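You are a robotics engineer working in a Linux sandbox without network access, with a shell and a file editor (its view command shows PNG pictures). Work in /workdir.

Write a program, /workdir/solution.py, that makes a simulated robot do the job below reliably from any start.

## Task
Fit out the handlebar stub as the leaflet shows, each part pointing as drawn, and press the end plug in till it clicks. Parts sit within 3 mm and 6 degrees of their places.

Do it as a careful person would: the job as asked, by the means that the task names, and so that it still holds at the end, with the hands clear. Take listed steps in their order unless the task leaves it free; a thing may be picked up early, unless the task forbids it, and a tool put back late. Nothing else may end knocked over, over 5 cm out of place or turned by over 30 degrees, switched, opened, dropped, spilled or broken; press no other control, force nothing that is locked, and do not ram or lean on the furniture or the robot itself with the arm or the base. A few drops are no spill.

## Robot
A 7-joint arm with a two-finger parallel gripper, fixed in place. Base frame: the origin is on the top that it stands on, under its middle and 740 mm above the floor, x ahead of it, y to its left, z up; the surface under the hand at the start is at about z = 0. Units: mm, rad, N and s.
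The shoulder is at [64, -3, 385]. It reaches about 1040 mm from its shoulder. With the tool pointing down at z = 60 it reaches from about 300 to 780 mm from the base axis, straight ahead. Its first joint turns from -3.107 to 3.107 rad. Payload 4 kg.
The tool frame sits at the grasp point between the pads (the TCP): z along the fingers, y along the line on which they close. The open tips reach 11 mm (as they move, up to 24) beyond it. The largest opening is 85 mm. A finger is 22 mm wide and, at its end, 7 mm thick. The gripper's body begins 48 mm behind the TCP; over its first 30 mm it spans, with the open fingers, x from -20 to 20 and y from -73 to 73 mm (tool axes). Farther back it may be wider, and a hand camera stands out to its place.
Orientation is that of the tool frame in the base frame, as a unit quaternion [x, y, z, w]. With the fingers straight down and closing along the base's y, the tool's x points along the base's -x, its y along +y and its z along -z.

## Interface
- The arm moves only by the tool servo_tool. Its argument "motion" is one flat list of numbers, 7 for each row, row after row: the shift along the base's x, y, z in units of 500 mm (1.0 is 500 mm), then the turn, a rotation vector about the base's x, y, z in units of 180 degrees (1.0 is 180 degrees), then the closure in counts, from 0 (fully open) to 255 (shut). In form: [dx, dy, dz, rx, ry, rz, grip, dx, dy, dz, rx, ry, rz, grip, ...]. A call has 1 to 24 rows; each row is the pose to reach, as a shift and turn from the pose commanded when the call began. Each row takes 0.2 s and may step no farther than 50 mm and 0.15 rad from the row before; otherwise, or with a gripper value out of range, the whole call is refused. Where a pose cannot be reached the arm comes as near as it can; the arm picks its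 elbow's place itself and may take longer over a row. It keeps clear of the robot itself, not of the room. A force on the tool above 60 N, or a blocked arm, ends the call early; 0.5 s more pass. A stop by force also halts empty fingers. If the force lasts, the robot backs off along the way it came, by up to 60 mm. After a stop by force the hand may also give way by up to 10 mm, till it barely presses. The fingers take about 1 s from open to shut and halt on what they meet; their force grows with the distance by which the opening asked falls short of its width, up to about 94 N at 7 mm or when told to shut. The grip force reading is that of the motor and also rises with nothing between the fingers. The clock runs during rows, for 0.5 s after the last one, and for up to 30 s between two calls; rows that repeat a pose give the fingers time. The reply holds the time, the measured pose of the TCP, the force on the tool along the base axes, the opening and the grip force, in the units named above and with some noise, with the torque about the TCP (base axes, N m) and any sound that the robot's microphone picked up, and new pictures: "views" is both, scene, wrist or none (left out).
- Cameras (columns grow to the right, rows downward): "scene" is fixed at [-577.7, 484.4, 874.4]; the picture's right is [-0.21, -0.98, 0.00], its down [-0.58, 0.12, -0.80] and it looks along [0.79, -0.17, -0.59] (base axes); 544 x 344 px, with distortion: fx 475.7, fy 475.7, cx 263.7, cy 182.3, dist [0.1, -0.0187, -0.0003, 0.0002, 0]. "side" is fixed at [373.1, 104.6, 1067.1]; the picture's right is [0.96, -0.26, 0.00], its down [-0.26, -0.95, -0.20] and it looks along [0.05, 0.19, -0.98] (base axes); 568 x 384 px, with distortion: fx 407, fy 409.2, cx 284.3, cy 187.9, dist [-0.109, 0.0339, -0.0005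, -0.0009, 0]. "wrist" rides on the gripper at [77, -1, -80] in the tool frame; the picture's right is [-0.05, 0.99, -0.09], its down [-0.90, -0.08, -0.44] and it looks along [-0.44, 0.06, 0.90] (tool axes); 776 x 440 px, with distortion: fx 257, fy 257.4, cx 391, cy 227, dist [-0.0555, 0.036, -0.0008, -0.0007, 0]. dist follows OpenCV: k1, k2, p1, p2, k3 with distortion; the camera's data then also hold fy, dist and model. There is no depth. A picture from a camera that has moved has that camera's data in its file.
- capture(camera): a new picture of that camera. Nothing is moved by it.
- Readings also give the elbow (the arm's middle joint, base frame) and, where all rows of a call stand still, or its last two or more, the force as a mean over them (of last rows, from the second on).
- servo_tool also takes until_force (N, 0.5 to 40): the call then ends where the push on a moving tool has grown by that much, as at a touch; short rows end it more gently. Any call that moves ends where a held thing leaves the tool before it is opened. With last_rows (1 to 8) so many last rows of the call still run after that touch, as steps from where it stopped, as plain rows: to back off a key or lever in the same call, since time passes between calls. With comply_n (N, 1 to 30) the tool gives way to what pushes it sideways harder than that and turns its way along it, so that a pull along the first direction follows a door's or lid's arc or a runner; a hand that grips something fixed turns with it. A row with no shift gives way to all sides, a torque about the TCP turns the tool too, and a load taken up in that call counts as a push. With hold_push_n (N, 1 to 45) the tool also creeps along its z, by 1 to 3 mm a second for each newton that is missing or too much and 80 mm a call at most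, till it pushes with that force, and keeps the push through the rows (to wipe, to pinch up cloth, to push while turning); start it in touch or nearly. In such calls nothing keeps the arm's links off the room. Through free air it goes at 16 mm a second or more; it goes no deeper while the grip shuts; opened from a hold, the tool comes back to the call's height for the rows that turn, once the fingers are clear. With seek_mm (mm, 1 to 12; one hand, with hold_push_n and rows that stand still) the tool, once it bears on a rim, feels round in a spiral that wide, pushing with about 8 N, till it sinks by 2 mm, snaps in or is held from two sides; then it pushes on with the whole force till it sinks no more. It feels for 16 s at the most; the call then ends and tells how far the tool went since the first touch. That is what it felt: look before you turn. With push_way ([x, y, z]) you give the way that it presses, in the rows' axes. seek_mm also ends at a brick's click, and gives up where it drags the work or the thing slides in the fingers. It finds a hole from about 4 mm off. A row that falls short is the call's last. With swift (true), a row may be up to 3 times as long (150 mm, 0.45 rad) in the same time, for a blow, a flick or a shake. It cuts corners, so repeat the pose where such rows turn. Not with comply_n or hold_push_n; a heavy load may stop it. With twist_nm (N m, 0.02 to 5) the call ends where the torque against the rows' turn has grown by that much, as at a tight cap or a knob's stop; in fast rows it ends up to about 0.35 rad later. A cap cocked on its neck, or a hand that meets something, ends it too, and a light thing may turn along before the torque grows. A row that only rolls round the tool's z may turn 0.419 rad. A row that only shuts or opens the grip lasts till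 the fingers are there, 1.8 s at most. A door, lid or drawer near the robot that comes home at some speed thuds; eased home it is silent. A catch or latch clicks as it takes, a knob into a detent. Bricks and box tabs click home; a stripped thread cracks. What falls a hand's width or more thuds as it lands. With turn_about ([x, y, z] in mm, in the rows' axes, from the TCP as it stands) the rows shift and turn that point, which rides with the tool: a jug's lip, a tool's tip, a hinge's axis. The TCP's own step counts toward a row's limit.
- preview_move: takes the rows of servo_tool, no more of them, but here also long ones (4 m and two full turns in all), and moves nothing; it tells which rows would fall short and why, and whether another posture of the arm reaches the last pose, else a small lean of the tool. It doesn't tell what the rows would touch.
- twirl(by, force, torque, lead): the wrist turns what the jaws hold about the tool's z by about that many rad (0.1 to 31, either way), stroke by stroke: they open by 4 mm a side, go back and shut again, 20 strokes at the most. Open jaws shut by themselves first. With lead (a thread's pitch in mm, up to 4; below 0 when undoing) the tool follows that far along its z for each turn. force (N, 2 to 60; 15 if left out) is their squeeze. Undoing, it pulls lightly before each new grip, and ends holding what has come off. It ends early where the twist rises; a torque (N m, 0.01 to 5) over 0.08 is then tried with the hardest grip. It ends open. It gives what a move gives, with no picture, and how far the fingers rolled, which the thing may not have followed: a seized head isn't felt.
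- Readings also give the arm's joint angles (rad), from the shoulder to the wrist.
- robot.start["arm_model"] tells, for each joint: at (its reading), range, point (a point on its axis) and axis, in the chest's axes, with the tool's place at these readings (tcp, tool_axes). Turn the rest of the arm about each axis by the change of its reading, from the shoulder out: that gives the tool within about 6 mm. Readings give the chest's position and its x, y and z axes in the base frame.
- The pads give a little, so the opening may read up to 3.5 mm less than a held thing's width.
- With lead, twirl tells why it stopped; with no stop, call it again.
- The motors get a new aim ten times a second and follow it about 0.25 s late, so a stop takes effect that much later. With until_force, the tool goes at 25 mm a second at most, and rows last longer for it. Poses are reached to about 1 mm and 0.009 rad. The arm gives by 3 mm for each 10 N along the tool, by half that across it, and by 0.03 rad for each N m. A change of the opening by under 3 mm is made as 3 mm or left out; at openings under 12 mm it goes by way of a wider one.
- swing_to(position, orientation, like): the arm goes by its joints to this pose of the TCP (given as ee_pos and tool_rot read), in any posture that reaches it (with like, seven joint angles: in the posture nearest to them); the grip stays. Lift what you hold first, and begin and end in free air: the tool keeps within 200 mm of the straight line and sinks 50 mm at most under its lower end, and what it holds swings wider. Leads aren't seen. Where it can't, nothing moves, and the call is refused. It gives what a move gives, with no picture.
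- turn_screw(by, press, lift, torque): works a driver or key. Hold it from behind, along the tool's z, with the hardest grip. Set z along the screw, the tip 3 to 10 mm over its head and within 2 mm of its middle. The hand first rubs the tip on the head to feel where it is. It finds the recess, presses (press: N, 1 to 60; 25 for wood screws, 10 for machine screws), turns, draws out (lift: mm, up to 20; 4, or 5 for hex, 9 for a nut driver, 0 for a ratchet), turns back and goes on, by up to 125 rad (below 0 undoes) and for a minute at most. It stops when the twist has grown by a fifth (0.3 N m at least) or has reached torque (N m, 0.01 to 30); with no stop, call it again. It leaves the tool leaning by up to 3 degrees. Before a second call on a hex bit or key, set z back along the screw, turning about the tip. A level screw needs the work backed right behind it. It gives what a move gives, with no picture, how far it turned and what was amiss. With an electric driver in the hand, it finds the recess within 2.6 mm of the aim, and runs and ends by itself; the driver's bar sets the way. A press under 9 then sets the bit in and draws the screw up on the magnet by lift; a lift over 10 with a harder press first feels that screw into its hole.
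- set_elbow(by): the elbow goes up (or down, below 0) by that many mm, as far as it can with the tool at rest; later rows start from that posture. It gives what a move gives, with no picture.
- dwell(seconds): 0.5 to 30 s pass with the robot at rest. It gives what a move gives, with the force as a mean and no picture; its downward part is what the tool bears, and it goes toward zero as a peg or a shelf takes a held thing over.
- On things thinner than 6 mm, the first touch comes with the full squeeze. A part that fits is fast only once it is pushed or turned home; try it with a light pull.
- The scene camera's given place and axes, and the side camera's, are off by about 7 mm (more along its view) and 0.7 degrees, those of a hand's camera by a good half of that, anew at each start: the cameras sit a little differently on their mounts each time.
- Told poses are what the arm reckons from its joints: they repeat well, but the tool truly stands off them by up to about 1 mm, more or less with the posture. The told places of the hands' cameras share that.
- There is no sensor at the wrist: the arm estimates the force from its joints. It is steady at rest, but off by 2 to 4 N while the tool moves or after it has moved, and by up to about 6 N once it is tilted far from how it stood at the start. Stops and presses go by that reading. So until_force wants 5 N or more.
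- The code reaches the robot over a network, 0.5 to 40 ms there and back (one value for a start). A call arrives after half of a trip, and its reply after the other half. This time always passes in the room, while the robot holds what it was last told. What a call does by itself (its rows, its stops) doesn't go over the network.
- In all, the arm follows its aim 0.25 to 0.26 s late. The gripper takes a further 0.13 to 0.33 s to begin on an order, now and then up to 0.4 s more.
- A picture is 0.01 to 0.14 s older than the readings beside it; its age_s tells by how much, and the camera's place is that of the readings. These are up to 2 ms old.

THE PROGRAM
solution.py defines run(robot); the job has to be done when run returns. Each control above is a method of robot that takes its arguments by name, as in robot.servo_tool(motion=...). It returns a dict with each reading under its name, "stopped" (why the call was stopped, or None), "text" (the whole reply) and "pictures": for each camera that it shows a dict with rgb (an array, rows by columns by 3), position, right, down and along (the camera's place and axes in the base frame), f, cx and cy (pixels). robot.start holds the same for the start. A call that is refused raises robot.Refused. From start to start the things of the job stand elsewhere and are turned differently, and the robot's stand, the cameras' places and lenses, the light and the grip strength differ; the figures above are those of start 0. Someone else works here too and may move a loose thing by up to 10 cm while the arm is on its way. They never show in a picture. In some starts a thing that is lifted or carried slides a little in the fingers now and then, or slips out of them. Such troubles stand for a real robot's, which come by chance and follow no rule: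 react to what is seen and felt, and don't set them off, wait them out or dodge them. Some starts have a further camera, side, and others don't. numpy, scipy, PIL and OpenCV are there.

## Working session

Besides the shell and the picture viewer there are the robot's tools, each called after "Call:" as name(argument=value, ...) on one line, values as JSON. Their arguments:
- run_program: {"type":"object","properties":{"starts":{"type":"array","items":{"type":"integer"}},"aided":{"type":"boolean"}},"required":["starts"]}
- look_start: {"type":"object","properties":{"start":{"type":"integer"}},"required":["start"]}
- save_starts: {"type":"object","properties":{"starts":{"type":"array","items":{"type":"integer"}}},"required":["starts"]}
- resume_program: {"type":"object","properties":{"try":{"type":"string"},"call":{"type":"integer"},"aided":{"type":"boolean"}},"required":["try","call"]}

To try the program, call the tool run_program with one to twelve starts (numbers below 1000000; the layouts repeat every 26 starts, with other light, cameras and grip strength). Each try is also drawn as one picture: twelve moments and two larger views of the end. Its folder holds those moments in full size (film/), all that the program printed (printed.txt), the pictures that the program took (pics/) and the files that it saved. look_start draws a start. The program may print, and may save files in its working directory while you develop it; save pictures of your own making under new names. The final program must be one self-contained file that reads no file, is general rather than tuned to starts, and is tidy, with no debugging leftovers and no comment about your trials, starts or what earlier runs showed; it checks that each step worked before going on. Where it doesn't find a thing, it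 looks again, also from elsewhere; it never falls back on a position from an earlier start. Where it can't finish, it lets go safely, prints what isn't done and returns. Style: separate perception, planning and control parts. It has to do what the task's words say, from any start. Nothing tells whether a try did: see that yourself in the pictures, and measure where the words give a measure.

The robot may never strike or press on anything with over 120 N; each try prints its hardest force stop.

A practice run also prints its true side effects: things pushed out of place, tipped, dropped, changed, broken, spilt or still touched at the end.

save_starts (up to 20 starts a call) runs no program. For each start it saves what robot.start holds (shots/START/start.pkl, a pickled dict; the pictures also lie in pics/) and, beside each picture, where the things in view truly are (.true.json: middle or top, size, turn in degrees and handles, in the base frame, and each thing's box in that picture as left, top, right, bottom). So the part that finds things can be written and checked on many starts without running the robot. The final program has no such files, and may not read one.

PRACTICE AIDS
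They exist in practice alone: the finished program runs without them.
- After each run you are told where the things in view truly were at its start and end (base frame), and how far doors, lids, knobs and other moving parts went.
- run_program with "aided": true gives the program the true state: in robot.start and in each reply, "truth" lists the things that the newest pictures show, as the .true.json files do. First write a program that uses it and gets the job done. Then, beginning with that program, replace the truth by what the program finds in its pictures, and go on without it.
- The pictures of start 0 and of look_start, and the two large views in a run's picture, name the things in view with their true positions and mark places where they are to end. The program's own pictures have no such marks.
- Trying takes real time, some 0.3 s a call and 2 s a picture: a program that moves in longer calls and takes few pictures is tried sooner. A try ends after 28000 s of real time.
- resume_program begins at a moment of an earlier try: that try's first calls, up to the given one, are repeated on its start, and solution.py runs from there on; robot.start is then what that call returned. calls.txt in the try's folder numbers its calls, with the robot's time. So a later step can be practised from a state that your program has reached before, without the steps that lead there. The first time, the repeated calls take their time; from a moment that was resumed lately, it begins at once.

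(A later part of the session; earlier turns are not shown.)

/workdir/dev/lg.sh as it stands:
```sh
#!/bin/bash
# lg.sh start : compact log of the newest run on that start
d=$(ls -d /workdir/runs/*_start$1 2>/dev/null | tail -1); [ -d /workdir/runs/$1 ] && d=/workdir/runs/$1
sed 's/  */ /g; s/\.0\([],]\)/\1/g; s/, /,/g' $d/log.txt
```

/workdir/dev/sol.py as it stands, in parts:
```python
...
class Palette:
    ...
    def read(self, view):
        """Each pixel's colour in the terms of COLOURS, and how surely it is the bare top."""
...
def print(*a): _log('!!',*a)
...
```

```bash
cd /workdir && python dev/sm.py 021_; dev/lg.sh 12 | grep -n "PLAN rubber" | head; dev/lg.sh 12 | awk '/PLAN rubber grip stub/{f=1} f' | head -90 | cut -c1-190
```

```text
021_start10 !DROP plug, !DROP bell, thud, !slipped out, thud, !slipped out, thud, !the arm didn't, shifter:25, lever:5, !slid in, bell>tip, REF, !a swing didn't, REF, REF, REF, REF, REF, REF, NOPLAN, bell DRAG tip, bell DRAG tip, !things aren't where, bell DRAG tip, NOPLAN, NOPLAN, !the hand has, NOPLAN, NOPLAN, !the hand has, NOPLAN, NOPLAN, !the hand has, !too many tries, !the bell isn't, MB 564 cpu 179 | shifter -0.0/0.3(2.4)/0.54 lever -0.0/0.7(-92.2)/0.57
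021_start11 !DROP plug, !slipped out, !DROP shifter, !DROP grip, !slipped out, shifter>tip, shifter DRAG 0, shifter:40, lever:-10, bell:45, ring:45, grip:0, !slid in, none, none, none, none, none, none, REF, REF, REF, REF, REF, none, none, none, !wasn't found., none, none, none, none, none, none, none, !wasn't found., none, none, none, none, none, none, none, !wasn't found., !too many tries, !the rubber grip, MB 698 cpu 332 | shifter -0.0/-0.2(-0.1)/0.54 lever -0.0/-0.7(0.4)/0.59 bell 0.1/1.9(2.0)/0.25 ring 0.0/0.0/0.59 grip 0.0/0.0/0.00LOST
021_start12 !DROP plug, !the arm didn't, !DROP shifter, !DROP grip, !things aren't where, shifter:25, seek, lever:10, bell:30, ring:45, !slid in, grip>tip, !slid in, grip:20, thud, !slipped out, grip>tip, !slid in, thud, !slipped out, grip>tip, !slid in, grip:20, !slid in, !stuck on, !the hand didn't, STRAIGHTEN, grip:0, !things aren't where, STRAIGHTEN, grip:0, ring:20, thud, !slipped out, ring:15, !slid in, end:-5, plug>tip, thud, !slipped out, plug>tip, plug:0, snap, !the hand didn't, !All parts are, MB 579 cpu 184 | shifter 0.2/0.7(0.4)/0.50 lever 0.2/-0.7/0.57 bell 0.1/0.9(0.5)/0.57 ring 0.1/0.0/0.37 grip 0.0/0.0/0.73 end 1.1/-0.5(0.2)/0.62 plug 0.1/-28.6/0.66
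021_start13 !DROP plug, !slipped out, !things aren't where, REF, !DROP grip, !DROP end, thud, shifter:25, REF, lever:0, NOPLAN, NOPLAN, !the hand has, bell>tip, !slid in, bell>tip, REF, bell:-35, REF, !slid in, REF, REF, REF, REF, REF, REF, REF, bell:-35, REF, !slid in, REF, REF, REF, REF, REF, REF, REF, bell:-35, REF, STRAIGHTEN, bell:45, ring:45, !slid in, grip:0, !slid in, !stuck on, !slid in, thud, !slipped out, grip>tip, !slid in, grip:0, !slid in, !stuck on, REF, REF, grip:0, thud, !slipped out, grip:0 | shifter -0.0/-0.7(0.6)/0.60 lever -0.0/0.1(0.4)/0.64 bell 0.1/0.8(1.1)/0.57 ring 0.0/0.0/0.65
441:PLAN rubber grip SHIFT [[3,0,52] w33 lean 10 open 51 n2 c0.18 at [318,372,9] tilt 90] [[3,0,52] w33 lean -80 open 51 n2 c0.30 at [230,457,-7] tilt 0] 2.9s
477:PLAN rubber grip stub [((0,0,82),20,0,0) open 52 n2 c0.40 at [230,457,-7] tilt 0] [((0,0,82),20,0,0) open 43 n2 c0.20 at [410,493,72] tilt 0] 0.8s
534:PLAN rubber grip SHIFT [[3,-0,52] w33 lean 10 open 51 n2 c0.18 at [119,466,10] tilt 90] [[3,-0,52] w33 lean -80 open 51 n2 c0.30 at [230,457,-7] tilt 0] 3.7s
601:PLAN rubber grip SHIFT [[3,-0,52] w33 lean 10 open 51 n2 c0.18 at [331,410,9] tilt 90] [[3,-0,52] w33 lean -80 open 51 n2 c0.30 at [230,457,-7] tilt 0] 3.3s
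639:PLAN rubber grip stub [((0,0,82),20,0,0) open 52 n2 c0.40 at [230,457,-7] tilt 0] [((0,0,82),20,0,0) open 43 n2 c0.20 at [410,493,72] tilt 0] 0.9s
718:PLAN rubber grip stub [((0,0,82),0,0,0) open 43 n2 c0.20 at [410,494,209] tilt 1] [((0,0,82),0,0,0) open 43 n2 c0.80 at [410,493,77] tilt 0] 0.0s
750:PLAN rubber grip stub [((0,0,82),0,0,0) open 43 n2 c0.20 at [410,494,209] tilt 6] [((0,0,82),0,0,0) open 43 n2 c0.80 at [410,493,77] tilt 0] 0.0s
PLAN rubber grip stub [((0,0,82),20,0,0) open 52 n2 c0.40 at [230,457,-7] tilt 0] [((0,0,82),20,0,0) open 43 n2 c0.20 at [410,493,72] tilt 0] 0.8s
 #367 946s swing -> [219.4,440.2,415.8] F [-0,1,2] w 50.7 0.1 
 #368 950s swing -> [211.3,437.2,447.1] F [-1,-0,1] w 50.7 0.1 
 #369 953s swing -> [218.3,441,420.3] F [-0,-1,0] w 50.7 0.0 
 #370 956s swing -> [234,455,384.5] F [-2,0,0] w 50.7 0.1 
 #371 957s servo 3r [0,0,0] -> [233.9,455,384.7] F [-2,0,0] w 50.7 0.0 
 #372 958s servo 4r [0,0,-91.7] -> [234.3,454.7,292.1] F [0,0,0] w 50.7 0.1 
 #373 959s servo 1r [0,0,0] -> [234.2,454.8,293.1] F [0,-0,1] w 50.7 0.1 PIC 
 follow top rubber grip d [5.3,-3,-0.1] rot [0,0,-0] sup 0.29>0.82 | err [-0.5,1,-0.9] yaw 0.0 tilt 0/180
 #374 961s servo 5r [5.3,-3,-100.1] -> [239.6,451.9,192.3] F [-0,0,2] w 50.7 0.0 
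 #375 962s servo 1r [0,0,0] -> [239.6,451.7,192.7] F [-0,1,2] w 50.7 0.0 PIC 
 follow top rubber grip d [0.3,-0.1,-0.1] rot [0,0,-0] sup 0.78>0.81 | err [-0.2,1,-1] yaw 0.0 tilt 0/180
 #376 966s servo 16r [0.3,-0.1,-60.1] 10 -> [239.6,451.9,133] F [1,1,1] w 50.7 0.0 
 #377 967s servo 1r [0,0,0] -> [239.5,451.8,133] F [0,0,1] w 50.7 0.1 PIC 
 follow top rubber grip d [-0.2,-0.1,-0.1] rot [0,0,-0] sup 0.75>0.77 | err [-0.4,0.9,-1.1] yaw 0.0 tilt 0/180
 #378 970s servo 11r [-0.2,-0.1,-40.1] 10 -> [239.1,451.8,92.5] F [0,1,0] w 50.7 0.0 
 #379 970s servo 1r [0,0,0] -> [239.2,451.9,93] F [0,0,0] w 50.7 0.1 PIC 
 follow top rubber grip d [0,-0.1,0.4] rot [0,0,-0] sup 0.66>0.74 | err [-0.4,0.8,-0.7] yaw 0.0 tilt 0/180
 #380 973s servo 3r [0,0,0] -> [239.1,451.9,93.5] F [0,0,1] w 29.6 7.8 
 #381 977s servo 20r [-0.4,0.2,292.1] -> [239.1,451.9,366.2] F [-0,1,0] w 27.9 0.0 thud stopped in row 19: the held thing left the tool; the commanded pose is now the measured one 
!! Step 5,rubber grip: it slipped out of the fingers.
 forget rubber grip
 #382 979s servo 3r [0,0,0] -> [239.1,452,366.2] F [0,0,1] w 52.1 0.0 
 #383 980s servo 2r [0,0.1,18.6] -> [238.8,451.6,385] F [-1,0,-0] w 52.1 0.1 
 #384 981s servo 3r [0,0,0] -> [238.8,451.6,384.9] F [-1,0,-0] w 84.7 0.0 
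 #385 985s swing -> [263.7,453.7,381.8] F [-1,1,0] w 84.7 0.0 
 #386 988s swing -> [287.9,456.4,363] F [1,0,0] w 84.7 0.1 
 #387 992s swing -> [313.3,458,331.9] F [0,-0,-0] w 84.7 0.1 
 #388 996s swing -> [337.3,459.7,297.3] F [1,-0,0] w 84.7 0.0 
 #389 996s servo 1r [0,0,0] -> [337.3,459.7,297.3] F [1,-0,0] w 84.7 0.2 PIC 
 #390 999s swing -> [366.6,501.1,300.3] F [0,1,0] w 84.7 0.1 
 #391 1002s swing -> [394,539,299.9] F [0,-1,1] w 84.7 0.1 
 #392 1005s swing -> [417.5,572.7,296.8] F [0,0,1] w 84.7 0.0 
 #393 1005s servo 1r [0,0,0] -> [417.4,572.6,297.4] F [0,0,1] w 84.7 0.2 PIC 
 #394 1009s swing -> [450.5,511.1,300.9] F [0,2,-1] w 84.7 0.0 
 #395 1013s swing -> [474.7,446.9,298.2] F [0,1,1] w 84.7 0.0 
 #396 1013s servo 1r [0,0,0] -> [474.7,446.9,298.1] F [-0,1,1] w 84.7 0.1 PIC 
 follow stub gear shifter d [-0,-0,0] rot [-0,0,-0.2] sup 0.46>0.46 off 0.1 0.4 merit 0.53 | err [4.3,-1.6,-1] yaw 0.1 tilt 0/0
 follow stub brake lever d [-0,-0,0] rot [0.1,0,0.2] sup 0.59>0.60 off 0.0 -0.2 merit 0.64 | err [-1.5,-1.4,-1.8] yaw -0.5 tilt 1/1
 follow stub bell d [0,-0.1,0] rot [0,0,0.1] sup 0.60>0.61 off 0.1 0.7 merit 0.55 | err [0.9,-0.2,-2.2] yaw 0.4 tilt 0/3
 follow stub lock ring d [0,-0,0] rot [0,-0,-0] sup 0.60>0.60 off 0.0 -0.0 merit 0.65 | err [0.2,0,-3] yaw 0.0 tilt 0/3
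 #397 1017s servo 3r [0,0,0] -> [474.7,446.9,298.1] F [0,1,1] w 84.7 0.0 
 #398 1020s swing -> [397.3,461.3,310.9] F [1,-0,-0] w 84.7 0.0 
 #399 1024s swing -> [319,462.7,319.1] F [1,1,0] w 84.7 0.1 
 #400 1027s swing -> [243.2,450.4,322.4] F [0,0,1] w 84.7 0.0 
 #401 1031s swing -> [171.7,425.1,322.9] F [-0,1,0] w 84.7 0.0 
 #402 1032s servo 1r [0,0,0] -> [171.8,425.1,322.7] F [-0,1,0] w 84.7 0.0 PIC 
 #403 1035s swing -> [189.9,472.2,324.4] F [0,-0,0] w 84.7 0.0 
 #404 1038s swing -> [207.1,518.6,322.6] F [-0,-1,-1] w 84.7 0.1 
 #405 1038s servo 1r [0,0,0] -> [207.2,518.5,322.5] F [0,-1,-1] w 84.7 0.1 PIC 
 #406 1041s swing -> [254.4,502.1,324] F [0,0,1] w 84.7 0.0 
 #407 1044s swing -> [299.5,482.5,322.6] F [2,-0,-1] w 84.7 0.0 
 #408 1045s servo 1r [0,0,0] -> [299.4,482.5,322.7] F [2,-1,-1] w 84.7 0.0 PIC 
 #409 1048s swing -> [282.3,437.2,324.4] F [-0,1,-0] w 84.7 0.1 
 #410 1051s swing -> [264,390.2,322.7] F [0,-0,0] w 84.7 0.0 
 #411 1051s servo 1r [0,0,0] -> [264,390.3,322.6] F [0,-0,0] w 84.7 0.0 PIC 
 locate rubber grip [188.6,389,9.3] yaw -49.4 up [1,0,0.01] 0.85 0.8s | err [0.1,0.3,-0.4] yaw 0.0 tilt 90/90
PLAN rubber grip SHIFT [[3,-0,52] w33 lean 10 open 51 n2 c0.18 at [119,466,10] tilt 90] [[3,-0,52] w33 lean -80 open 51 n2 c0.30 at [230,457,-7] tilt 0] 3.7s
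 #412 1058s swing -> [155.7,424.7,318.7] F [1,1,-0] w 84.7 0.0 
 #413 1060s servo 3r [0,0,0] -> [155.8,424.9,318.2] F [0,1,0] w 50.7 0.1 
 #414 1061s servo 4r [0,0,-92.2] -> [155.6,424.6,225.3] F [1,0,-0] w 50.7 0.0 
 #415 1062s servo 1r [0,0,0] -> [155.7,424.7,225.9] F [1,-0,0] w 50.7 0.1 PIC 
 follow lying rubber grip d [0.2,0.3,-0.3] rot [-0.2,-0.2,-0.1] sup 0.80>0.82 | err [0.3,0.6,-0.4] yaw 0.0 tilt 90/90
 #416 1064s servo 5r [0.1,0.4,-100] -> [156.7,425.5,125.7] F [1,0,1] w 50.7 0.1 
 #417 1064s servo 1r [0,0,0] -> [156.6,425.5,126.2] F [1,0,1] w 50.7 0.1 PIC 
 follow lying rubber grip d [-0,-0.2,0.1] rot [0.1,0.1,0] sup 0.77>0.78 | err [0.3,0.4,-0.5] yaw 0.0 tilt 90/90
 #418 1068s servo 16r [0.1,-0.3,-60.1] 10 -> [156.6,425.4,66.3] F [-0,-0,1] w 50.7 0.1 
 #419 1069s servo 1r [0,0,0] -> [156.6,425.3,66.5] F [-0,-0,1] w 50.7 0.1 PIC 
 follow lying rubber grip d [-0.3,0.2,0.2] rot [0.1,0.1,0.1] sup 0.65>0.69 | err [-0,0.6,-0.5] yaw 0.0 tilt 90/90
 #420 1072s servo 11r [-0.2,0.2,-40] 10 -> [155.6,425.3,26.1] F [-1,1,1] w 50.7 0.1 
 #421 1073s servo 1r [0,0,0] -> [155.7,425.3,26.4] F [-1,1,1] w 50.7 0.0 PIC 
 follow lying rubber grip d [-0.2,0.1,0.2] rot [-0.3,-0.2,-0] sup 0.55>0.64 | err [-0.2,0.7,-0] yaw 0.0 tilt 90/90
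 #422 1075s servo 3r [0,0,0] -> [155.8,425.6,26.5] F [-1,0,2] w 28.3 12.6 
 set_down [[3,-0,52] w33 lean -80 open 51 n2 c0.30 at [230,457,-7] tilt 0]
 #423 1080s servo 21r [-0.2,0.2,292.7] -> [156,425.4,319.4] F [0,0,-1] w 28.3 12.8 
 #424 1083s swing -> [152.9,410.8,357.1] F [-1,-1,-0] w 28.3 12.6 
 #425 1086s swing -> [149.7,409.9,404.5] F [-1,0,0] w 28.3 13.1 
 #426 1089s swing -> [159.9,421.6,426.9] F [-0,-2,1] w 28.3 12.7 
 #427 1093s swing -> [190.2,438.5,397.8] F [-0,-1,1] w 28.3 13.1 
 #428 1097s swing -> [244.5,448.9,338.5] F [-0,0,3] w 28.3 12.2 
 #429 1097s servo 1r [0,0,0] -> [244.5,449,338.5] F [-0,0,2] w 28.3 12.5 PIC 
 follow hand rubber grip d [-1.8,0,13.7] rot [-0.6,2.8,0.2] sup 0.26>0.62 | err [-9,5.7,-4.4] yaw 0.0 tilt 3/0
!! Step 5,rubber grip: it slid in the fingers.
 #430 1098s servo 1r [-0.1,0.2,0] -> [244.5,449,338.5] F [-1,0,3] w 28.3 12.2 
 set_down [[13,0,57] w33 lean -77 open 51 n2 c0.26 at [230,457,-7] tilt 0]
 #431 1101s swing -> [253.5,443.9,343.9] F [-2,-1,2] w 28.3 12.5 
 #432 1102s servo 1r [0,0,0] -> [253.4,444,343.9] F [-2,-1,2] w 28.3 12.5 PIC 
 follow hand rubber grip d [-0,-0,0] rot [0,-0,-0] sup 0.61>0.62 | err [-8.9,5.2,-5.5] yaw 0.0 tilt 0/3
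 #433 1104s servo 8r [0.1,0,-191.7] -> [253.1,444.3,199.8] F [-0,-1,3] w 27.9 0.0 thud stopped in row 7: the held thing left the tool; the commanded pose is now the measured one 
!! Step 5,rubber grip: it slipped out of the fingers.
```

```bash
cd /workdir && cat src/a_geometry.py | sed -n 1,431p
```

```text
"""Fits out the handlebar stub: shifter, brake lever, bell, lock ring, grip,
lock ring, bar end and end plug, each pointing as the leaflet draws it.

Sections: geometry, models, perception, planning, control, the job.
Lengths are in mm and angles in rad, in the robot's base frame.
"""
from dataclasses import dataclass, replace
from enum import Enum
from functools import cached_property, lru_cache

import cv2
import numpy as np
from scipy import ndimage
from scipy.spatial.transform import Rotation

# =============================================================================
# Geometry
# =============================================================================

X, Y, Z = np.eye(3)
DEG = np.pi / 180


def unit(v):
    v = np.asarray(v, float)
    return v / np.maximum(np.linalg.norm(v, axis=-1, keepdims=True), 1e-12)


def wrap(angle):
    return (angle + np.pi) % (2 * np.pi) - np.pi


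def turn(vector):
    """Rotation matrix of a rotation vector."""
    return cv2.Rodrigues(np.asarray(vector, float))[0]


def turn_vector(matrix):
    return Rotation.from_matrix(matrix).as_rotvec()


def turn_onto(a, b):
    """The shortest rotation that takes direction a to direction b."""
    axis = np.cross(a, b)
    angle = np.arctan2(np.linalg.norm(axis), np.dot(a, b))
    if np.linalg.norm(axis) < 1e-9:
        axis = np.cross(a, X if abs(a[0]) < 0.7 else Y)
    return turn(unit(axis) * angle)


def angle_between(a, b):
    return np.arccos(np.clip(unit(a) @ unit(b), -1, 1))


def bearing(v):
    return np.arctan2(v[1], v[0])


def heading(angle):
    return np.array([np.cos(angle), np.sin(angle), 0.0])


def lattice(*axes):
    """All combinations of the given coordinates, as an array of points."""
    return np.stack(np.meshgrid(*axes, indexing="ij"), -1)


class Pose:
    """A rigid placement: rotation R and position p."""

    def __init__(self, R=None, p=(0, 0, 0)):
        self.R = np.eye(3) if R is None else np.asarray(R, float)
        self.p = np.asarray(p, float)

    def __matmul__(self, other):
        return Pose(self.R @ other.R, self.R @ other.p + self.p)

    def __call__(self, points):
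        return np.asarray(points) @ self.R.T + self.p

    def local(self, points):
        return (np.asarray(points) - self.p) @ self.R

    def inverse(self):
        return Pose(self.R.T, -self.p @ self.R)

    def shifted(self, by):
        return Pose(self.R, self.p + by)

    def turned(self, rotation, about):
        return Pose(rotation @ self.R, rotation @ (self.p - about) + about)

    def gap(self, other):
        """Shift and rotation vector that lead from this pose to the other."""
        return other.p - self.p, turn_vector(other.R @ self.R.T)

    def distance(self, other, lever):
        """How far apart the poses are, with a turn counted at the end of a lever."""
        return np.linalg.norm(self.gap(other), axis=1) @ (1, lever)

    def toward(self, other, share):
        shift, spin = self.gap(other)
        return Pose(turn(spin * share) @ self.R, self.p + shift * share)


def slab_span(start, step, low, high):
    """Range of t in which start + t * step lies between low and high."""
    step = np.where(np.abs(step) < 1e-9, 1e-9, step)
    a, b = (low - start) / step, (high - start) / step
    return np.minimum(a, b), np.maximum(a, b)


def ball_span(start, step, radius):
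    """Range of t in which start + t * step lies within radius of the origin."""
    a = np.maximum((step * step).sum(-1), 1e-12)
    middle = -(start * step).sum(-1) / a
    square = middle ** 2 - ((start * start).sum(-1) - radius ** 2) / a
    half = np.sqrt(np.maximum(square, 0))
    return middle - half, middle + half


def ball_round(points):
    centre = (points.min(0) + points.max(0)) / 2
    return centre, np.linalg.norm(points - centre, axis=1).max()


def passes_near(points, eye, centre, radius):
    """Whether the line from the eye through each point comes so near to the centre."""
    rays, aim = points - eye, centre - eye
    return (rays @ aim) ** 2 > (aim @ aim - radius ** 2) * np.einsum("ij,ij->i", rays, rays)


def line_samples(a, b, pitch):
    """Points along a line, each with the line's direction."""
    a, b = np.asarray(a, float), np.asarray(b, float)
    count = max(1, round(np.linalg.norm(b - a) / pitch))
    shares = (np.arange(count)[:, None] + 0.5) / count
    return np.hstack([a + shares * (b - a), np.tile(unit(b - a), (count, 1))])


def circle_samples(radius, height, pitch):
    """Points of a circle round z, each with the circle's direction there."""
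    angles = np.linspace(0, 2 * np.pi, max(8, round(2 * np.pi * radius / pitch)), False)
    c, s, zero = np.cos(angles), np.sin(angles), 0 * angles
    return np.stack([radius * c, radius * s, zero + height, -s, c, zero], 1)


def corner_distance(excess):
    """Signed distance from a solid, given the excess over each of its bounds."""
    outside = np.sqrt(sum(np.maximum(e, 0) ** 2 for e in excess))
    return outside + np.minimum(np.maximum.reduce(excess), 0)


class Solid:
    """A simple solid. The kinds below work in the solid's own frame."""

    frame = Pose()

    def distance(self, points):
        return self.own_distance(self.frame.local(points))

    def hides(self, points, eye, swell):
        """Whether the solid, swollen by so much, lies between each point and the eye."""
        centre, radius = self.ball
        hidden = passes_near(points, eye, centre, radius + 2 * abs(swell))
        if hidden.any():
            start = self.frame.local(points[hidden])
            spans = self.own_spans(start, self.frame.local(eye) - start, swell)
            hidden[hidden] = np.any([np.maximum(a, 0) < np.minimum(b, 1) for a, b in spans], 0)
        return hidden

    def edges(self, eye, pitch):
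        """Points and directions of the edges and the outline, seen from the eye."""
        samples = np.vstack(self.own_edges(self.frame.local(eye), pitch))
        return self.frame(samples[:, :3]), samples[:, 3:] @ self.frame.R.T

    def waists(self, up):
        """The centres, directions and widths at which it can be pinched from above."""
        return []

    def face_spots(self, middle, up):
        """The middle of a flat face and, on a tall one, a spot near its upper edge."""
        rise = ((self.corners - middle) @ up).max() - 3
        return [middle] + [middle + rise * up] * bool(rise > 8)

    @cached_property
    def corners(self):
        """Points whose convex hull is that of the solid."""
        return self.frame(self.own_corners())

    @cached_property
    def ball(self):
        return ball_round(self.corners)


class Box(Solid):
    def __init__(self, colour, xs, ys, zs, frame=Pose()):
        bounds = np.array([xs, ys, zs], float)
        self.colour = colour
        self.half = np.abs(bounds[:, 1] - bounds[:, 0]) / 2
        self.frame = frame @ Pose(p=bounds.mean(1))

    def own_corners(self):
        return lattice(*[(-h, h) for h in self.half]).reshape(-1, 3)

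    def own_distance(self, q):
        return corner_distance([np.abs(q[..., i]) - self.half[i] for i in range(3)])

    def own_spans(self, start, step, swell):
        a, b = slab_span(start, step, -self.half - swell, self.half + swell)
        return [(a.max(-1), b.min(-1))]

    def own_edges(self, eye, pitch):
        return [self.wire_frame(pitch)]

    def waists(self, up):
        return [(centre, across, 2 * half) for across, half in zip(self.frame.R.T, self.half)
                for centre in self.face_spots(self.frame.p, up)]

    @lru_cache(256)
    def wire_frame(self, pitch):
        c = self.own_corners()
        return np.vstack([line_samples(c[i], c[i | bit], pitch)
                          for i in range(8) for bit in (1, 2, 4) if not i & bit])


class Rod(Solid):
    """A cylinder from a to b, hollow if it has a bore. Rims are its sharp ends."""

    def __init__(self, colour, a, b, radius, bore=0.0, rims=(0, 1)):
        along = np.subtract(b, a, dtype=float)
        self.colour, self.radius, self.bore, self.rims = colour, radius, bore, rims
        self.length = np.linalg.norm(along)
        self.frame = Pose(turn_onto(Z, unit(along)), a)

    def own_corners(self):
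        return np.vstack([circle_samples(self.radius, z, self.radius * np.pi / 12)
                          for z in (0, self.length)])[:, :3]

    def own_distance(self, q):
        r = np.hypot(q[..., 0], q[..., 1])
        across = np.maximum(r - self.radius, self.bore - r) if self.bore else r - self.radius
        return corner_distance([across, np.abs(q[..., 2] - self.length / 2) - self.length / 2])

    def own_spans(self, start, step, swell):
        a, b = slab_span(start[:, 2], step[:, 2], -swell, self.length + swell)
        c, d = ball_span(start[:, :2], step[:, :2], self.radius + swell)
        a, b = np.maximum(a, c), np.minimum(b, d)
        if not self.bore:
            return [(a, b)]
        c, d = ball_span(start[:, :2], step[:, :2], self.bore - swell)
        return [(a, np.minimum(b, c)), (np.maximum(a, d), b)]

    def own_edges(self, eye, pitch):
        found = [circle_samples(r, end * self.length, pitch)
                 for end in self.rims for r in (self.radius, self.bore) if r]
        spread = np.arccos(self.radius / max(np.hypot(eye[0], eye[1]), self.radius))
        for side in (-spread, spread):
            foot = self.radius * heading(bearing(eye) + side)
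            found.append(line_samples(foot, foot + self.length * Z, pitch))
        return found

    def waists(self, up):
        middle, axis = self.frame(self.length / 2 * Z), self.frame.R[:, 2]
        sides = ([unit(np.cross(axis, up))] if abs(axis @ up) < 0.98
                 else [self.frame.R @ heading(k * np.pi / 4) for k in range(4)])
        return ([(middle, across, 2 * self.radius) for across in sides]
                + [(centre, axis, self.length) for centre in self.face_spots(middle, up)])


class Dome(Solid):
    """Half of a ball that caps a rod at a, stretched so that it ends at b."""

    def __init__(self, colour, a, b, radius):
        along = np.subtract(b, a, dtype=float)
        self.colour, self.radius = colour, radius
        self.axes = np.array([radius, radius, np.linalg.norm(along)])
        self.frame = Pose(turn_onto(Z, unit(along)), a)

    def own_corners(self):
        return np.vstack([circle_samples(np.cos(a), np.sin(a), np.pi / 12)
                          for a in np.linspace(0, 1.5, 7)])[:, :3] * self.axes

    def own_distance(self, q):
        round_side = (np.linalg.norm(q / self.axes, axis=-1) - 1) * self.axes.min()
        return np.maximum(round_side, -q[..., 2])

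    def own_spans(self, start, step, swell):
        a, b = slab_span(start[:, 2], step[:, 2], -swell, self.axes[2] + swell)
        c, d = ball_span(start / self.axes, step / self.axes, 1 + swell / self.radius)
        return [(np.maximum(a, c), np.minimum(b, d))]

    def own_edges(self, eye, pitch):
        eye = eye / self.axes
        near = min(1 / np.linalg.norm(eye), 0.99)
        limb = circle_samples(np.sqrt(1 - near ** 2), near, pitch / self.radius)
        limb = (limb.reshape(-1, 3) @ turn_onto(Z, unit(eye)).T * self.axes).reshape(-1, 6)
        return [limb[limb[:, 2] > 0]]


class Shape:
    """A union of solids, with the outlines of any marks printed on it."""

    def __init__(self, *solids, marks=()):
        self.solids, self.marks = solids, marks

    def distance(self, points):
        return np.minimum.reduce([s.distance(points) for s in self.solids])

    def hides(self, points, eye, swell):
        return np.any([s.hides(points, eye, swell) for s in self.solids], 0)

    def edges(self, eye, pitch):
        """The edges that the shape itself leaves in sight of the eye."""
        found = [s.edges(eye, pitch) for s in self.solids]
        for mark in self.marks:
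            found += [np.hsplit(line_samples(a, b, pitch), 2)
                      for a, b in zip(mark, mark[1:] + mark[:1])]
        points, directions = (np.vstack(column) for column in zip(*found))
        seen = ~self.hides(points, eye, -0.25)
        return points[seen], directions[seen]

    @cached_property
    def corners(self):
        return np.vstack([s.corners for s in self.solids])

    def grid(self, pitch, margin):
        low, high = self.corners.min(0) - margin, self.corners.max(0) + margin
        counts = np.ceil((high - low) / pitch).astype(int) + 1
        return lattice(*map(np.linspace, low, high, counts))

    @cached_property
    def distance_table(self):
        points = self.grid(np.prod(np.ptp(self.corners, axis=0) + 60) ** (1 / 3) / 50, 30)
        return points[0, 0, 0].copy(), points[-1, -1, -1].copy(), np.float32(self.distance(points))

    def gap(self, points):
        """The distance of the nearest of many points, as far as it is under 30 mm."""
        low, high, table = self.distance_table
        points = points[np.all((points > low) & (points < high), 1)]
        index = (points - low) / (high - low) * (np.array(table.shape) - 1)
        return ndimage.map_coordinates(table, index.T, order=1).min(initial=30)

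    @cached_property
    def filling(self):
        """Evenly spread points inside."""
        points = self.grid(1.5, -0.75)
        return points[self.distance(points) < 0]

    @cached_property
    def middle(self):
        return self.filling.mean(0)

    def standing_height(self, up):
        """How high the middle is when the shape touches a top with this direction up."""
        return ((self.middle - self.corners) @ up).max()

    @lru_cache(4096)
    def settled(self, *up):
        """The direction that points up once the shape has toppled from this one."""
        arms = self.skin(2).mean(0) - self.corners
        for step in np.geomspace(0.04, 0.002, 400):
            up = unit(up - step * unit(arms[np.argmax(arms @ up)]))
        return up

    def normals(self, points):
        return unit(np.stack([self.distance(points + 0.05 * e) - self.distance(points - 0.05 * e)
                              for e in (X, Y, Z)], 1))

    @lru_cache(256)
    def skin(self, pitch):
        """Points on the surface, about a pitch apart."""
        points = self.grid(pitch, pitch / 4)
        depth = self.distance(points)
        shell = (depth > -0.3 * pitch) & (depth < 0.7 * pitch)
        return points[shell] - depth[shell, None] * self.normals(points[shell])

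    @cached_property
    def paint(self):
        """For each colour, points and normals of the surface that has it."""
        points = np.random.default_rng(0).permutation(self.skin(3.5))
        nearest = np.argmin([s.distance(points) for s in self.solids], 0)
        colours = np.array([self.solids[i].colour for i in nearest], object)
        for mark in np.float32(self.marks):
            colours[[abs(z - mark[0, 2]) < 1 and cv2.pointPolygonTest(mark[:, :2].copy(), (x, y), False) > 0
                     for x, y, z in points]] = "white"
        return {c: (points[colours == c], self.normals(points[colours == c]))
                for c in sorted(set(colours))}


@dataclass(frozen=True, eq=False)
class Body:
    """A shape at a place and in a size."""

    shape: Shape
    pose: Pose
    scale: float = 1.0

    def at(self, pose):
        return replace(self, pose=pose)

    def point(self, own):
        return self.pose(np.asarray(own) * self.scale)

    def own(self, points):
        return self.pose.local(points) / self.scale

    def distance(self, points):
        return self.shape.distance(self.own(points)) * self.scale

    def hides(self, points, eye):
        return self.shape.hides(self.own(points), self.own(eye), 0.8)

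    def distance_moved(self, other):
        return np.linalg.norm(self.corners - other.corners, axis=1).max()

    @cached_property
    def skin(self):
        return self.point(self.shape.skin(4 if np.ptp(self.shape.corners) < 300 else 12))

    @property
    def middle(self):
        return self.point(self.shape.middle)

    @property
    def corners(self):
        return self.point(self.shape.corners)

    @property
    def axis(self):
        return self.pose.R[:, 2]
```

```bash
cd /workdir && cat > dev/t24.py <<'E'
import glob,re,os
for d in sorted(glob.glob('runs/0*')):
    if not os.path.exists(d+'/log.txt'): continue
    L=open(d+'/log.txt').read().split('\n'); sc=[re.search(r'\] (\d\.\d+) top',l) for l in L if l.startswith('scene')]
    if not sc or not sc[0]: continue
    s=float(sc[0][1]); on=False; out=[]
    for l in L:
        if l.startswith('PLAN'):
            on='rubber grip' in l; cur=[]; 
            if on: out.append(cur)
        elif on:
            m=re.search(r' w (\S+) (\S+)',l)
            if m and float(m[1])<38:
                t=f"{31*s-float(m[1]):.1f}/{float(m[2]):.1f}"
                if not cur or '/' not in cur[-1] or abs(float(cur[-1].split('/')[1])-float(m[2]))>1.0 or abs(float(cur[-1].split('/')[0])-(31*s-float(m[1])))>0.3: cur.append(t)
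                if 'left the tool' in l: cur.append('LEFT')
    if out: print(d[5:],s,' | '.join(' '.join(c[:9]) for c in out[:5]))
E
python dev/t24.py
```

```text
011_start5 1.02 6.8/3.9 8.0/0.1 LEFT 8.0/0.0 | 8.0/0.1 6.8/3.6 7.2/3.9 7.2/2.7
014_start4 0.996 0.9/2.7 0.9/4.4
014_start9 0.918 0.9/1.3
016_start2 1.042 0.6/1.5 0.6/0.4
016_start3 1.07 0.7/0.9
017_start0 0.945 0.9/0.7 0.5/2.2
017_start1 1.024 0.1/1.9 0.5/0.0
017_start7 1.027 1.0/0.1 1.0/1.2
020_start10 1.001 3.5/1.5 | 3.5/3.1 LEFT 3.5/1.6 | 4.2/2.1 | 4.2/2.5 | 4.2/2.1
020_start8 1.019 3.2/2.4 | 2.8/2.3 | 3.2/1.9 | 3.2/3.0 | 3.2/2.6
020_start9 0.913 3.9/1.7 | 3.5/2.2 | 3.5/1.7 | 3.5/2.0 | 3.5/2.2
021_start11 0.952 3.0/1.9 0.7/9.1 LEFT 0.7/10.0 1.1/7.9 0.7/8.9 1.1/8.8 1.4/7.9 0.7/7.7
021_start12 1.075 3.3/7.4 | 3.7/7.8 5.4/0.0 LEFT | 5.0/12.6 5.4/0.0 LEFT | 3.3/7.7 | 2.1/7.9 LEFT 3.7/8.2 3.3/6.6 0.8/24.3 0.8/25.5 0.8/27.6
021_start13 0.998 3.8/7.1 3.8/5.7 LEFT 3.8/5.9 0.9/29.7 0.9/31.4 4.5/0.0 LEFT | 4.2/5.3 LEFT 4.2/6.0 | 4.2/4.3 LEFT 4.2/5.4 3.8/6.0 4.2/5.4 -1.8/53.0 -2.8/67.4 -2.4/67.5 -1.8/61.6 | 3.8/7.2 4.8/0.1 LEFT | 3.8/7.5 4.8/0.3
```

```bash
cd /workdir && cat dev/ov.py dev/pics.py; sed -n 1,231p src/c_vision.py
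```

```text
"""ov.py run upto n : overlays of the last n views of the replay with all known bodies"""
from rp import *
import os
def overlay(M,v,bodies,focus,n=400,pad=12):
    uv=v.project(focus); c=(uv.min(0)+uv.max(0))/2; h=min((uv.max(0)-uv.min(0)).max()/2+pad,300); k=n/(2*h); o=c-h
    im=cv2.warpAffine((255*(v.rgb/255.)**0.7).astype(np.uint8),np.array([[k,0,-o[0]*k],[0,k,-o[1]*k]]),(n,n),flags=cv2.INTER_CUBIC)
    for b,scr in bodies:
      for O in M.outlines_of(b,[v],scr):
        for p in (v.project(b.point(O.points))-o)*k: cv2.circle(im,(int(p[0]*16),int(p[1]*16)),8,(0,255,0),-1,cv2.LINE_AA,4)
    return im
def views(M,run,idx,mount):
    rec=[r for r in pickle.load(open(rundir(run)+'/rec.pkl','rb')) if not isinstance(r[2],str)]; out=[]
    for i in idx:
        r=full(rec[i][2])
        if r['pictures']: out.append(M.View(r['pictures']['wrist'],mount,M.hand_in_sight(M.Pose(M.Rotation.from_quat(r['tool_rot']).as_matrix(),r['ee_pos']),r['grip_width']))); out[-1].truth=r.get('truth'); out[-1].n=i
    return out
import subprocess,re
def idx(s,pat,k=1):
    L=subprocess.run(['/workdir/dev/lg.sh',str(s)],capture_output=True,text=True).stdout.split('\n'); n=0
    for l in L:
        m=re.match(r' #(\d+)',l)
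        if m: n=int(m.group(1))
        if pat in l:
            k-=1
            if k==0: return n
def convert(job):
    """the replayed job's scene in the classes of the current build"""
    import sol as N
    o=job.scene; K={k.name:k for k in N.LEAFLET_ORDER}; B=lambda b,s:b and N.Body(s,N.Pose(b.pose.R,b.pose.p),b.scale)
    sc=N.Scene.__new__(N.Scene); sc.stub=B(o.stub,N.STUB); sc.parts=[N.Part(K[p.kind.name],B(p.body,K[p.kind.name].shape)) for p in o.parts]
    sc.stack=[sc.parts[o.parts.index(p)] for p in o.stack]; sc.lost_at=[]
    sc.palette=N.Palette.__new__(N.Palette); sc.palette.__dict__.update(o.palette.__dict__); sc.relief=N.Relief.__new__(N.Relief); sc.relief.__dict__.update(o.relief.__dict__)
    sc.clutter=getattr(o,'clutter',None)
    if sc.clutter is None: sc.clutter=np.isfinite(sc.relief.heights(sc.bodies()))
    m=N.Mount(); m.error=job.arm.mount.error
    return N,sc,m
def state(s,pat,k,nv):
    """scene (current build) just before the k-th log line with pat, and the last nv views"""
    f=f'/tmp/st_{os.path.basename(rundir(s))}_{pat.replace(" ","")}_{k}.pkl'; n=idx(s,pat,k); import sol as N
    if not os.path.exists(f):
        M,job=replay(s,n-1); o=job.scene; B=lambda b:b and (b.pose.R,b.pose.p); h=job.hold
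        pickle.dump(dict(stub=B(o.stub),scale=o.stub.scale,parts=[(p.kind.name,B(p.body)) for p in o.parts],stack=[o.parts.index(p) for p in o.stack],pal=o.palette.__dict__,free=o.relief.free,foot=o.relief.places[90,90],clutter=getattr(o,'clutter',None),mount=job.arm.mount.error,hold=h and (o.parts.index(h.part),h.grasp.tool.R,h.grasp.tool.p,h.grasp.width)),open(f,'wb'))
    D=pickle.load(open(f,'rb')); K={k.name:k for k in N.LEAFLET_ORDER}; B=lambda b,s:b and N.Body(s,N.Pose(*b),D['scale'])
    sc=N.Scene.__new__(N.Scene); sc.stub=B(D['stub'],N.STUB); sc.parts=[N.Part(K[a],B(b,K[a].shape)) for a,b in D['parts']]; sc.stack=[sc.parts[i] for i in D['stack']]; sc.lost_at=[]
    sc.palette=N.Palette.__new__(N.Palette); sc.palette.__dict__.update(D['pal']); sc.relief=N.Relief(D['foot']); sc.relief.free=D['free']
    sc.clutter=np.isfinite(sc.relief.heights(sc.bodies())) if D['clutter'] is None else D['clutter']
    m=N.Mount(); m.error=D['mount']; V=views(N,s,range(max(n-40,1),n+1),m)[-nv:]; N._REC.append(('',{},{'truth':V[-1].truth}))
    sc.hand=N.Hand(V[0].hand.pose.inverse()@V[0].pose); sc.kin=N.Kinematics(pickle.load(open(rundir(s)+'/rec.pkl','rb'))[0][2])
    h=D['hold']; sc.held=h and (sc.parts[h[0]],N.Grasp(N.Pose(h[1],h[2]),h[3]))
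    return N,sc,V
"""pics.py run n1 n2 ... : montage of the wrist pictures of these calls (cropped unless FULL)"""
from rp import *
import os
rec=[r for r in pickle.load(open(rundir(sys.argv[1])+'/rec.pkl','rb')) if not isinstance(r[2],str)]
ims=[]
for n in map(int,sys.argv[2:]):
    while 'wrist' not in rec[n][2]['pictures']: n-=1
    im=full(rec[n][2])['pictures']['wrist']['rgb']; im=(255*(im/255.)**float(os.environ.get('G',0.6))).astype(np.uint8)
    im=cv2.resize(im,(582,330)) if os.environ.get('FULL') else cv2.resize(im[130:390,270:530],(440,440),interpolation=cv2.INTER_CUBIC)
    cv2.putText(im,str(n),(4,16),0,0.6,(255,255,0),2); ims.append(im)
show('a.jpg',mont(ims,3 if os.environ.get('FULL') else min(4,len(ims))))


# =============================================================================
# Perception: pictures, and fitting shapes to their edges
# =============================================================================

def sample(image, pixels):
    """The image's values at an array of (column, row) positions."""
    flat_list = np.ascontiguousarray(pixels, np.float32).reshape(-1, 2)
    count = len(flat_list)
    padded = np.zeros((count // 1024 + 1, 1024, 2), np.float32)
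    padded.reshape(-1, 2)[:count] = flat_list
    values = cv2.remap(image, padded, None, cv2.INTER_LINEAR, borderMode=cv2.BORDER_REPLICATE)
    return values.reshape(-1, *image.shape[2:])[:count].reshape(pixels.shape[:-1] + image.shape[2:])


class Mount:
    """How far a camera truly sits from its told place, along and round its own axes."""

    def __init__(self):
        self.error = np.zeros(6)

    @property
    def pose(self):
        return Pose(turn(self.error[3:]), self.error[:3])


class View:
    """A picture with its camera's data, and the hand as it stood in it."""

    def __init__(self, picture, mount, hand=None):
        self.rgb = np.ascontiguousarray(picture["rgb"], np.uint8)
        axes = np.transpose([picture["right"], picture["down"], picture["along"]])
        self.told = Pose(Rotation.from_matrix(axes).as_matrix(), picture["position"])
        self.focus = np.array([picture["f"], picture.get("fy", picture["f"])])
        self.centre = np.array([picture["cx"], picture["cy"]])
        self.lens = np.array(picture.get("dist", np.zeros(5)), float)
        self.mount, self.hand = mount, hand

    @property
    def pose(self):
        return self.told @ self.mount.pose

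    def project(self, points):
        q = self.pose.local(points)
        depth = np.maximum(q[..., 2], 1.0)
        x, y = q[..., 0] / depth, q[..., 1] / depth
        k1, k2, p1, p2, k3 = self.lens
        r = np.minimum(x * x + y * y, 8.0)
        gain = np.maximum(1 + r * (k1 + r * (k2 + r * k3)), 0.7)
        skew = np.where(r < 8.0, 2 * (p1 * y + p2 * x), 0)
        bent = np.stack([x * (gain + skew) + p2 * r, y * (gain + skew) + p1 * r], -1)
        return bent * self.focus + self.centre

    def contains(self, pixels, margin=2):
        rows, columns = self.rgb.shape[:2]
        return ((pixels[..., 0] > margin) & (pixels[..., 0] < columns - 1 - margin)
                & (pixels[..., 1] > margin) & (pixels[..., 1] < rows - 1 - margin))

    def shows(self, points, screens=()):
        """Which points lie in the picture, hidden by neither the hand nor a screen."""
        seen = self.contains(self.project(points), 4)
        for screen in [self.hand, *screens]:
            seen[seen] = ~screen.hides(points[seen], self.pose.p)
        return seen

    def mask(self, bodies):
        """The pixels that the hand and the bodies cover."""
        covered = np.zeros(self.rgb.shape[:2], np.uint8)
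        for body in [self.hand, *bodies]:
            for solid in body.shape.solids:
                corners = np.clip(self.project(body.point(solid.corners)), -9000, 9000)
                cv2.fillConvexPoly(covered, cv2.convexHull(np.int32(corners)), 1)
        return cv2.dilate(covered, np.ones((5, 5)), borderValue=1) > 0

    @cached_property
    def tone(self):
        return cv2.GaussianBlur(self.rgb.astype(np.float32), (0, 0), 0.6)

    @cached_property
    def grain(self):
        """The usual change of tone from pixel to pixel where there is no edge."""
        return float(np.median(np.linalg.norm(np.diff(self.tone[::4], axis=1), axis=2)))


@dataclass
class Outline:
    """The edges of a body that one view shows, to be matched with the picture."""

    view: View
    points: np.ndarray
    directions: np.ndarray

    def trace(self, body):
        """The edge points in the room and the picture, their normals and weights."""
        world = body.point(self.points)
        pixels = self.view.project(world)
        along = self.view.project(body.point(self.points + 0.1 * self.directions)) - pixels
        weights = np.minimum(np.linalg.norm(along, axis=1) * 10, 1)
        return world, pixels, unit(along)[:, ::-1] * (1, -1), weights

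    def edges_near(self, pixels, normals, reach):
        """Offsets along the normals, and how surely the picture has an edge at each."""
        steps = np.arange(-np.ceil(reach) - 1, np.ceil(reach) + 1.1, 0.5)
        line = pixels[:, None] + steps[:, None] * normals[:, None]
        aside = normals[:, None, ::-1] * (1, -1)
        left, middle, right = (sample(self.view.tone, line + k * aside) for k in (-1, 0, 1))
        mean = (left + middle + right) / 3
        across = np.linalg.norm(mean[:, 2:] - mean[:, :-2], axis=2)
        along = np.linalg.norm(right - left, axis=2)[:, 2:-2] / 2
        before, here, after = across[:, :-2], across[:, 1:-1], across[:, 2:]
        peak = (here > before) & (here >= after)
        fine = 0.25 * (after - before) / np.maximum(2 * here - before - after, 1e-9)
        floor = 1.8 * self.view.grain + 0.5 + 0.03 * mean[:, 2:-2].mean(2)
        sure = (here ** 2 / (here ** 2 + 2 * along ** 2 + floor ** 2)) ** 2
        return steps[2:-2] + fine * peak, sure * peak

    def match(self, body, blur):
        """Points, their pull in px per mm of shift, the offsets found and weights."""
        world, pixels, normals, weights = self.trace(body)
        pull = np.stack([((self.view.project(world + 0.1 * e) - pixels) * normals).sum(1)
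                         for e in (X, Y, Z)], 1) * 10
        offsets, sure = self.edges_near(pixels, normals, 2.5 * blur)
        votes = sure * np.exp(-0.5 * (offsets / blur) ** 2)
        total = votes.sum(1) + 1e-9
        return world, pull, (votes * offsets).sum(1) / total, weights * total / (total + 0.2)

    def support(self, body):
        """How much of the outline lies on edges of the picture, and how much there is."""
        _, pixels, normals, weights = self.trace(body)
        offsets, sure = self.edges_near(pixels, normals, 2.5)
        return (sure * np.exp(-0.5 * offsets ** 2)).max(1) @ weights, weights.sum()


def outlines_of(body, views, screens):
    found = []
    for view in views:
        pixel = np.linalg.norm(body.middle - view.pose.p) / view.focus[0]
        points, directions = body.shape.edges(body.own(view.pose.p), 1.5 if pixel < 0.9 else 2.5)
        seen = view.shows(body.point(points), screens)
        if seen.sum() > 12:
            found.append(Outline(view, points[seen], directions[seen]))
    return found


def pad_outline(view):
    return Outline(view, *np.hsplit(OPEN_PAD_EDGES, 2))


def support(body, views, screens=()):
    """The share of the body's outline that the pictures bear out."""
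    sums = np.sum([(0, 5)] + [o.support(body) for o in outlines_of(body, views, screens)], 0)
    return sums[0] / sums[1]


class LeastSquares:
    """Weighted equations for unknowns that are expected within a leeway of some values."""

    def __init__(self, leeway, expected):
        self.normal = np.diag(2 / np.maximum(leeway, 1e-6) ** 2)
        self.slope = self.normal @ expected

    def add(self, effect, offsets, weights, unknowns=np.arange(6)):
        self.normal[np.ix_(unknowns, unknowns)] += effect.T @ (effect * weights[:, None])
        self.slope[unknowns] += effect.T @ (offsets * weights)

    def solve(self):
        return np.linalg.solve(self.normal, self.slope)


def refine(body, views, leeway, blurs, screens=(), frame=None):
    """Moves the body onto the edges in the pictures. The leeway tells how far it may
    be off along and round the axes of the frame, the blurs (px) how far edges attract."""
    frame = frame or Pose(p=body.middle)
    first, change = body.pose, np.zeros(6)
    for blur in blurs:
        outlines = outlines_of(body, views, screens)
        for _ in range(3):
            equations = LeastSquares(leeway, -change)
            for outline in outlines:
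                world, pull, *found = outline.match(body, blur)
                twist = np.cross(world - frame(change[:3]), pull)
                equations.add(np.hstack([pull @ frame.R, twist @ frame.R]), *found)
            change += equations.solve()
            shift, spin = change.reshape(2, 3) @ frame.R.T
            body = body.at(first.turned(turn(spin), frame.p).shifted(shift))
    return body


def camera_effect(view, world, pull):
    """How matched points move in the picture as the camera shifts and turns on its mount."""
    return np.hstack([-pull @ view.pose.R, np.cross(view.pose.p - world, pull) @ view.pose.R])


def calibrate(bodies, views, blurs):
    """Fits the camera's mount to the open fingers and to bodies that stand on one top,
    and with it the bodies' places and their common size."""
    mount, count = views[0].mount, 3 * len(bodies) + 8
    leeway = np.array([10, 10, 0.2] * len(bodies) + [10, 0.1, 4, 4, 5] + [0.3 * DEG] * 3)
    for blur in blurs:
        outlines = [outlines_of(b, views, [o for o in bodies if o is not b]) for b in bodies]
        for _ in range(3):
            equations = LeastSquares(leeway, np.r_[np.zeros(count - 6), -mount.error])
            for view in views:
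                world, pull, *found = pad_outline(view).match(view.hand, blur)
                equations.add(camera_effect(view, world, pull), *found, np.r_[-6:0])
            for i, body in enumerate(bodies):
                for outline in outlines[i]:
                    world, pull, *found = outline.match(body, blur)
                    lever = world - body.pose.p
                    effect = np.column_stack([
                        pull[:, :2], np.cross(lever, pull)[:, 2], pull[:, 2], (lever * pull).sum(1),
                        camera_effect(outline.view, world, pull)])
                    equations.add(effect, *found, np.r_[3 * i:3 * i + 3, -8:0])
            step = equations.solve()
            rise, growth = step[-8:-6]
            bodies = [Body(b.shape, Pose(turn(Z * yaw) @ b.pose.R, b.pose.p + (x, y, rise)),
                           b.scale * (1 + growth))
                      for b, (x, y, yaw) in zip(bodies, step[:-8].reshape(-1, 3))]
            mount.error += step[-6:]
    return bodies


def calibrate_on_fingers(views):
    """A first fit of the camera's mount, which may be far off along its view."""
    mount, tries = views[0].mount, []
    for along in (-15, 0, 15):
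        mount.error = np.array([0, 0, along, 0, 0, 0], float)
        calibrate([], views, (9, 6, 4, 2.5, 1.5, 1))
        tries.append((sum(pad_outline(v).support(v.hand)[0] for v in views), mount.error))
    mount.error = max(tries, key=lambda result: result[0])[1]
```

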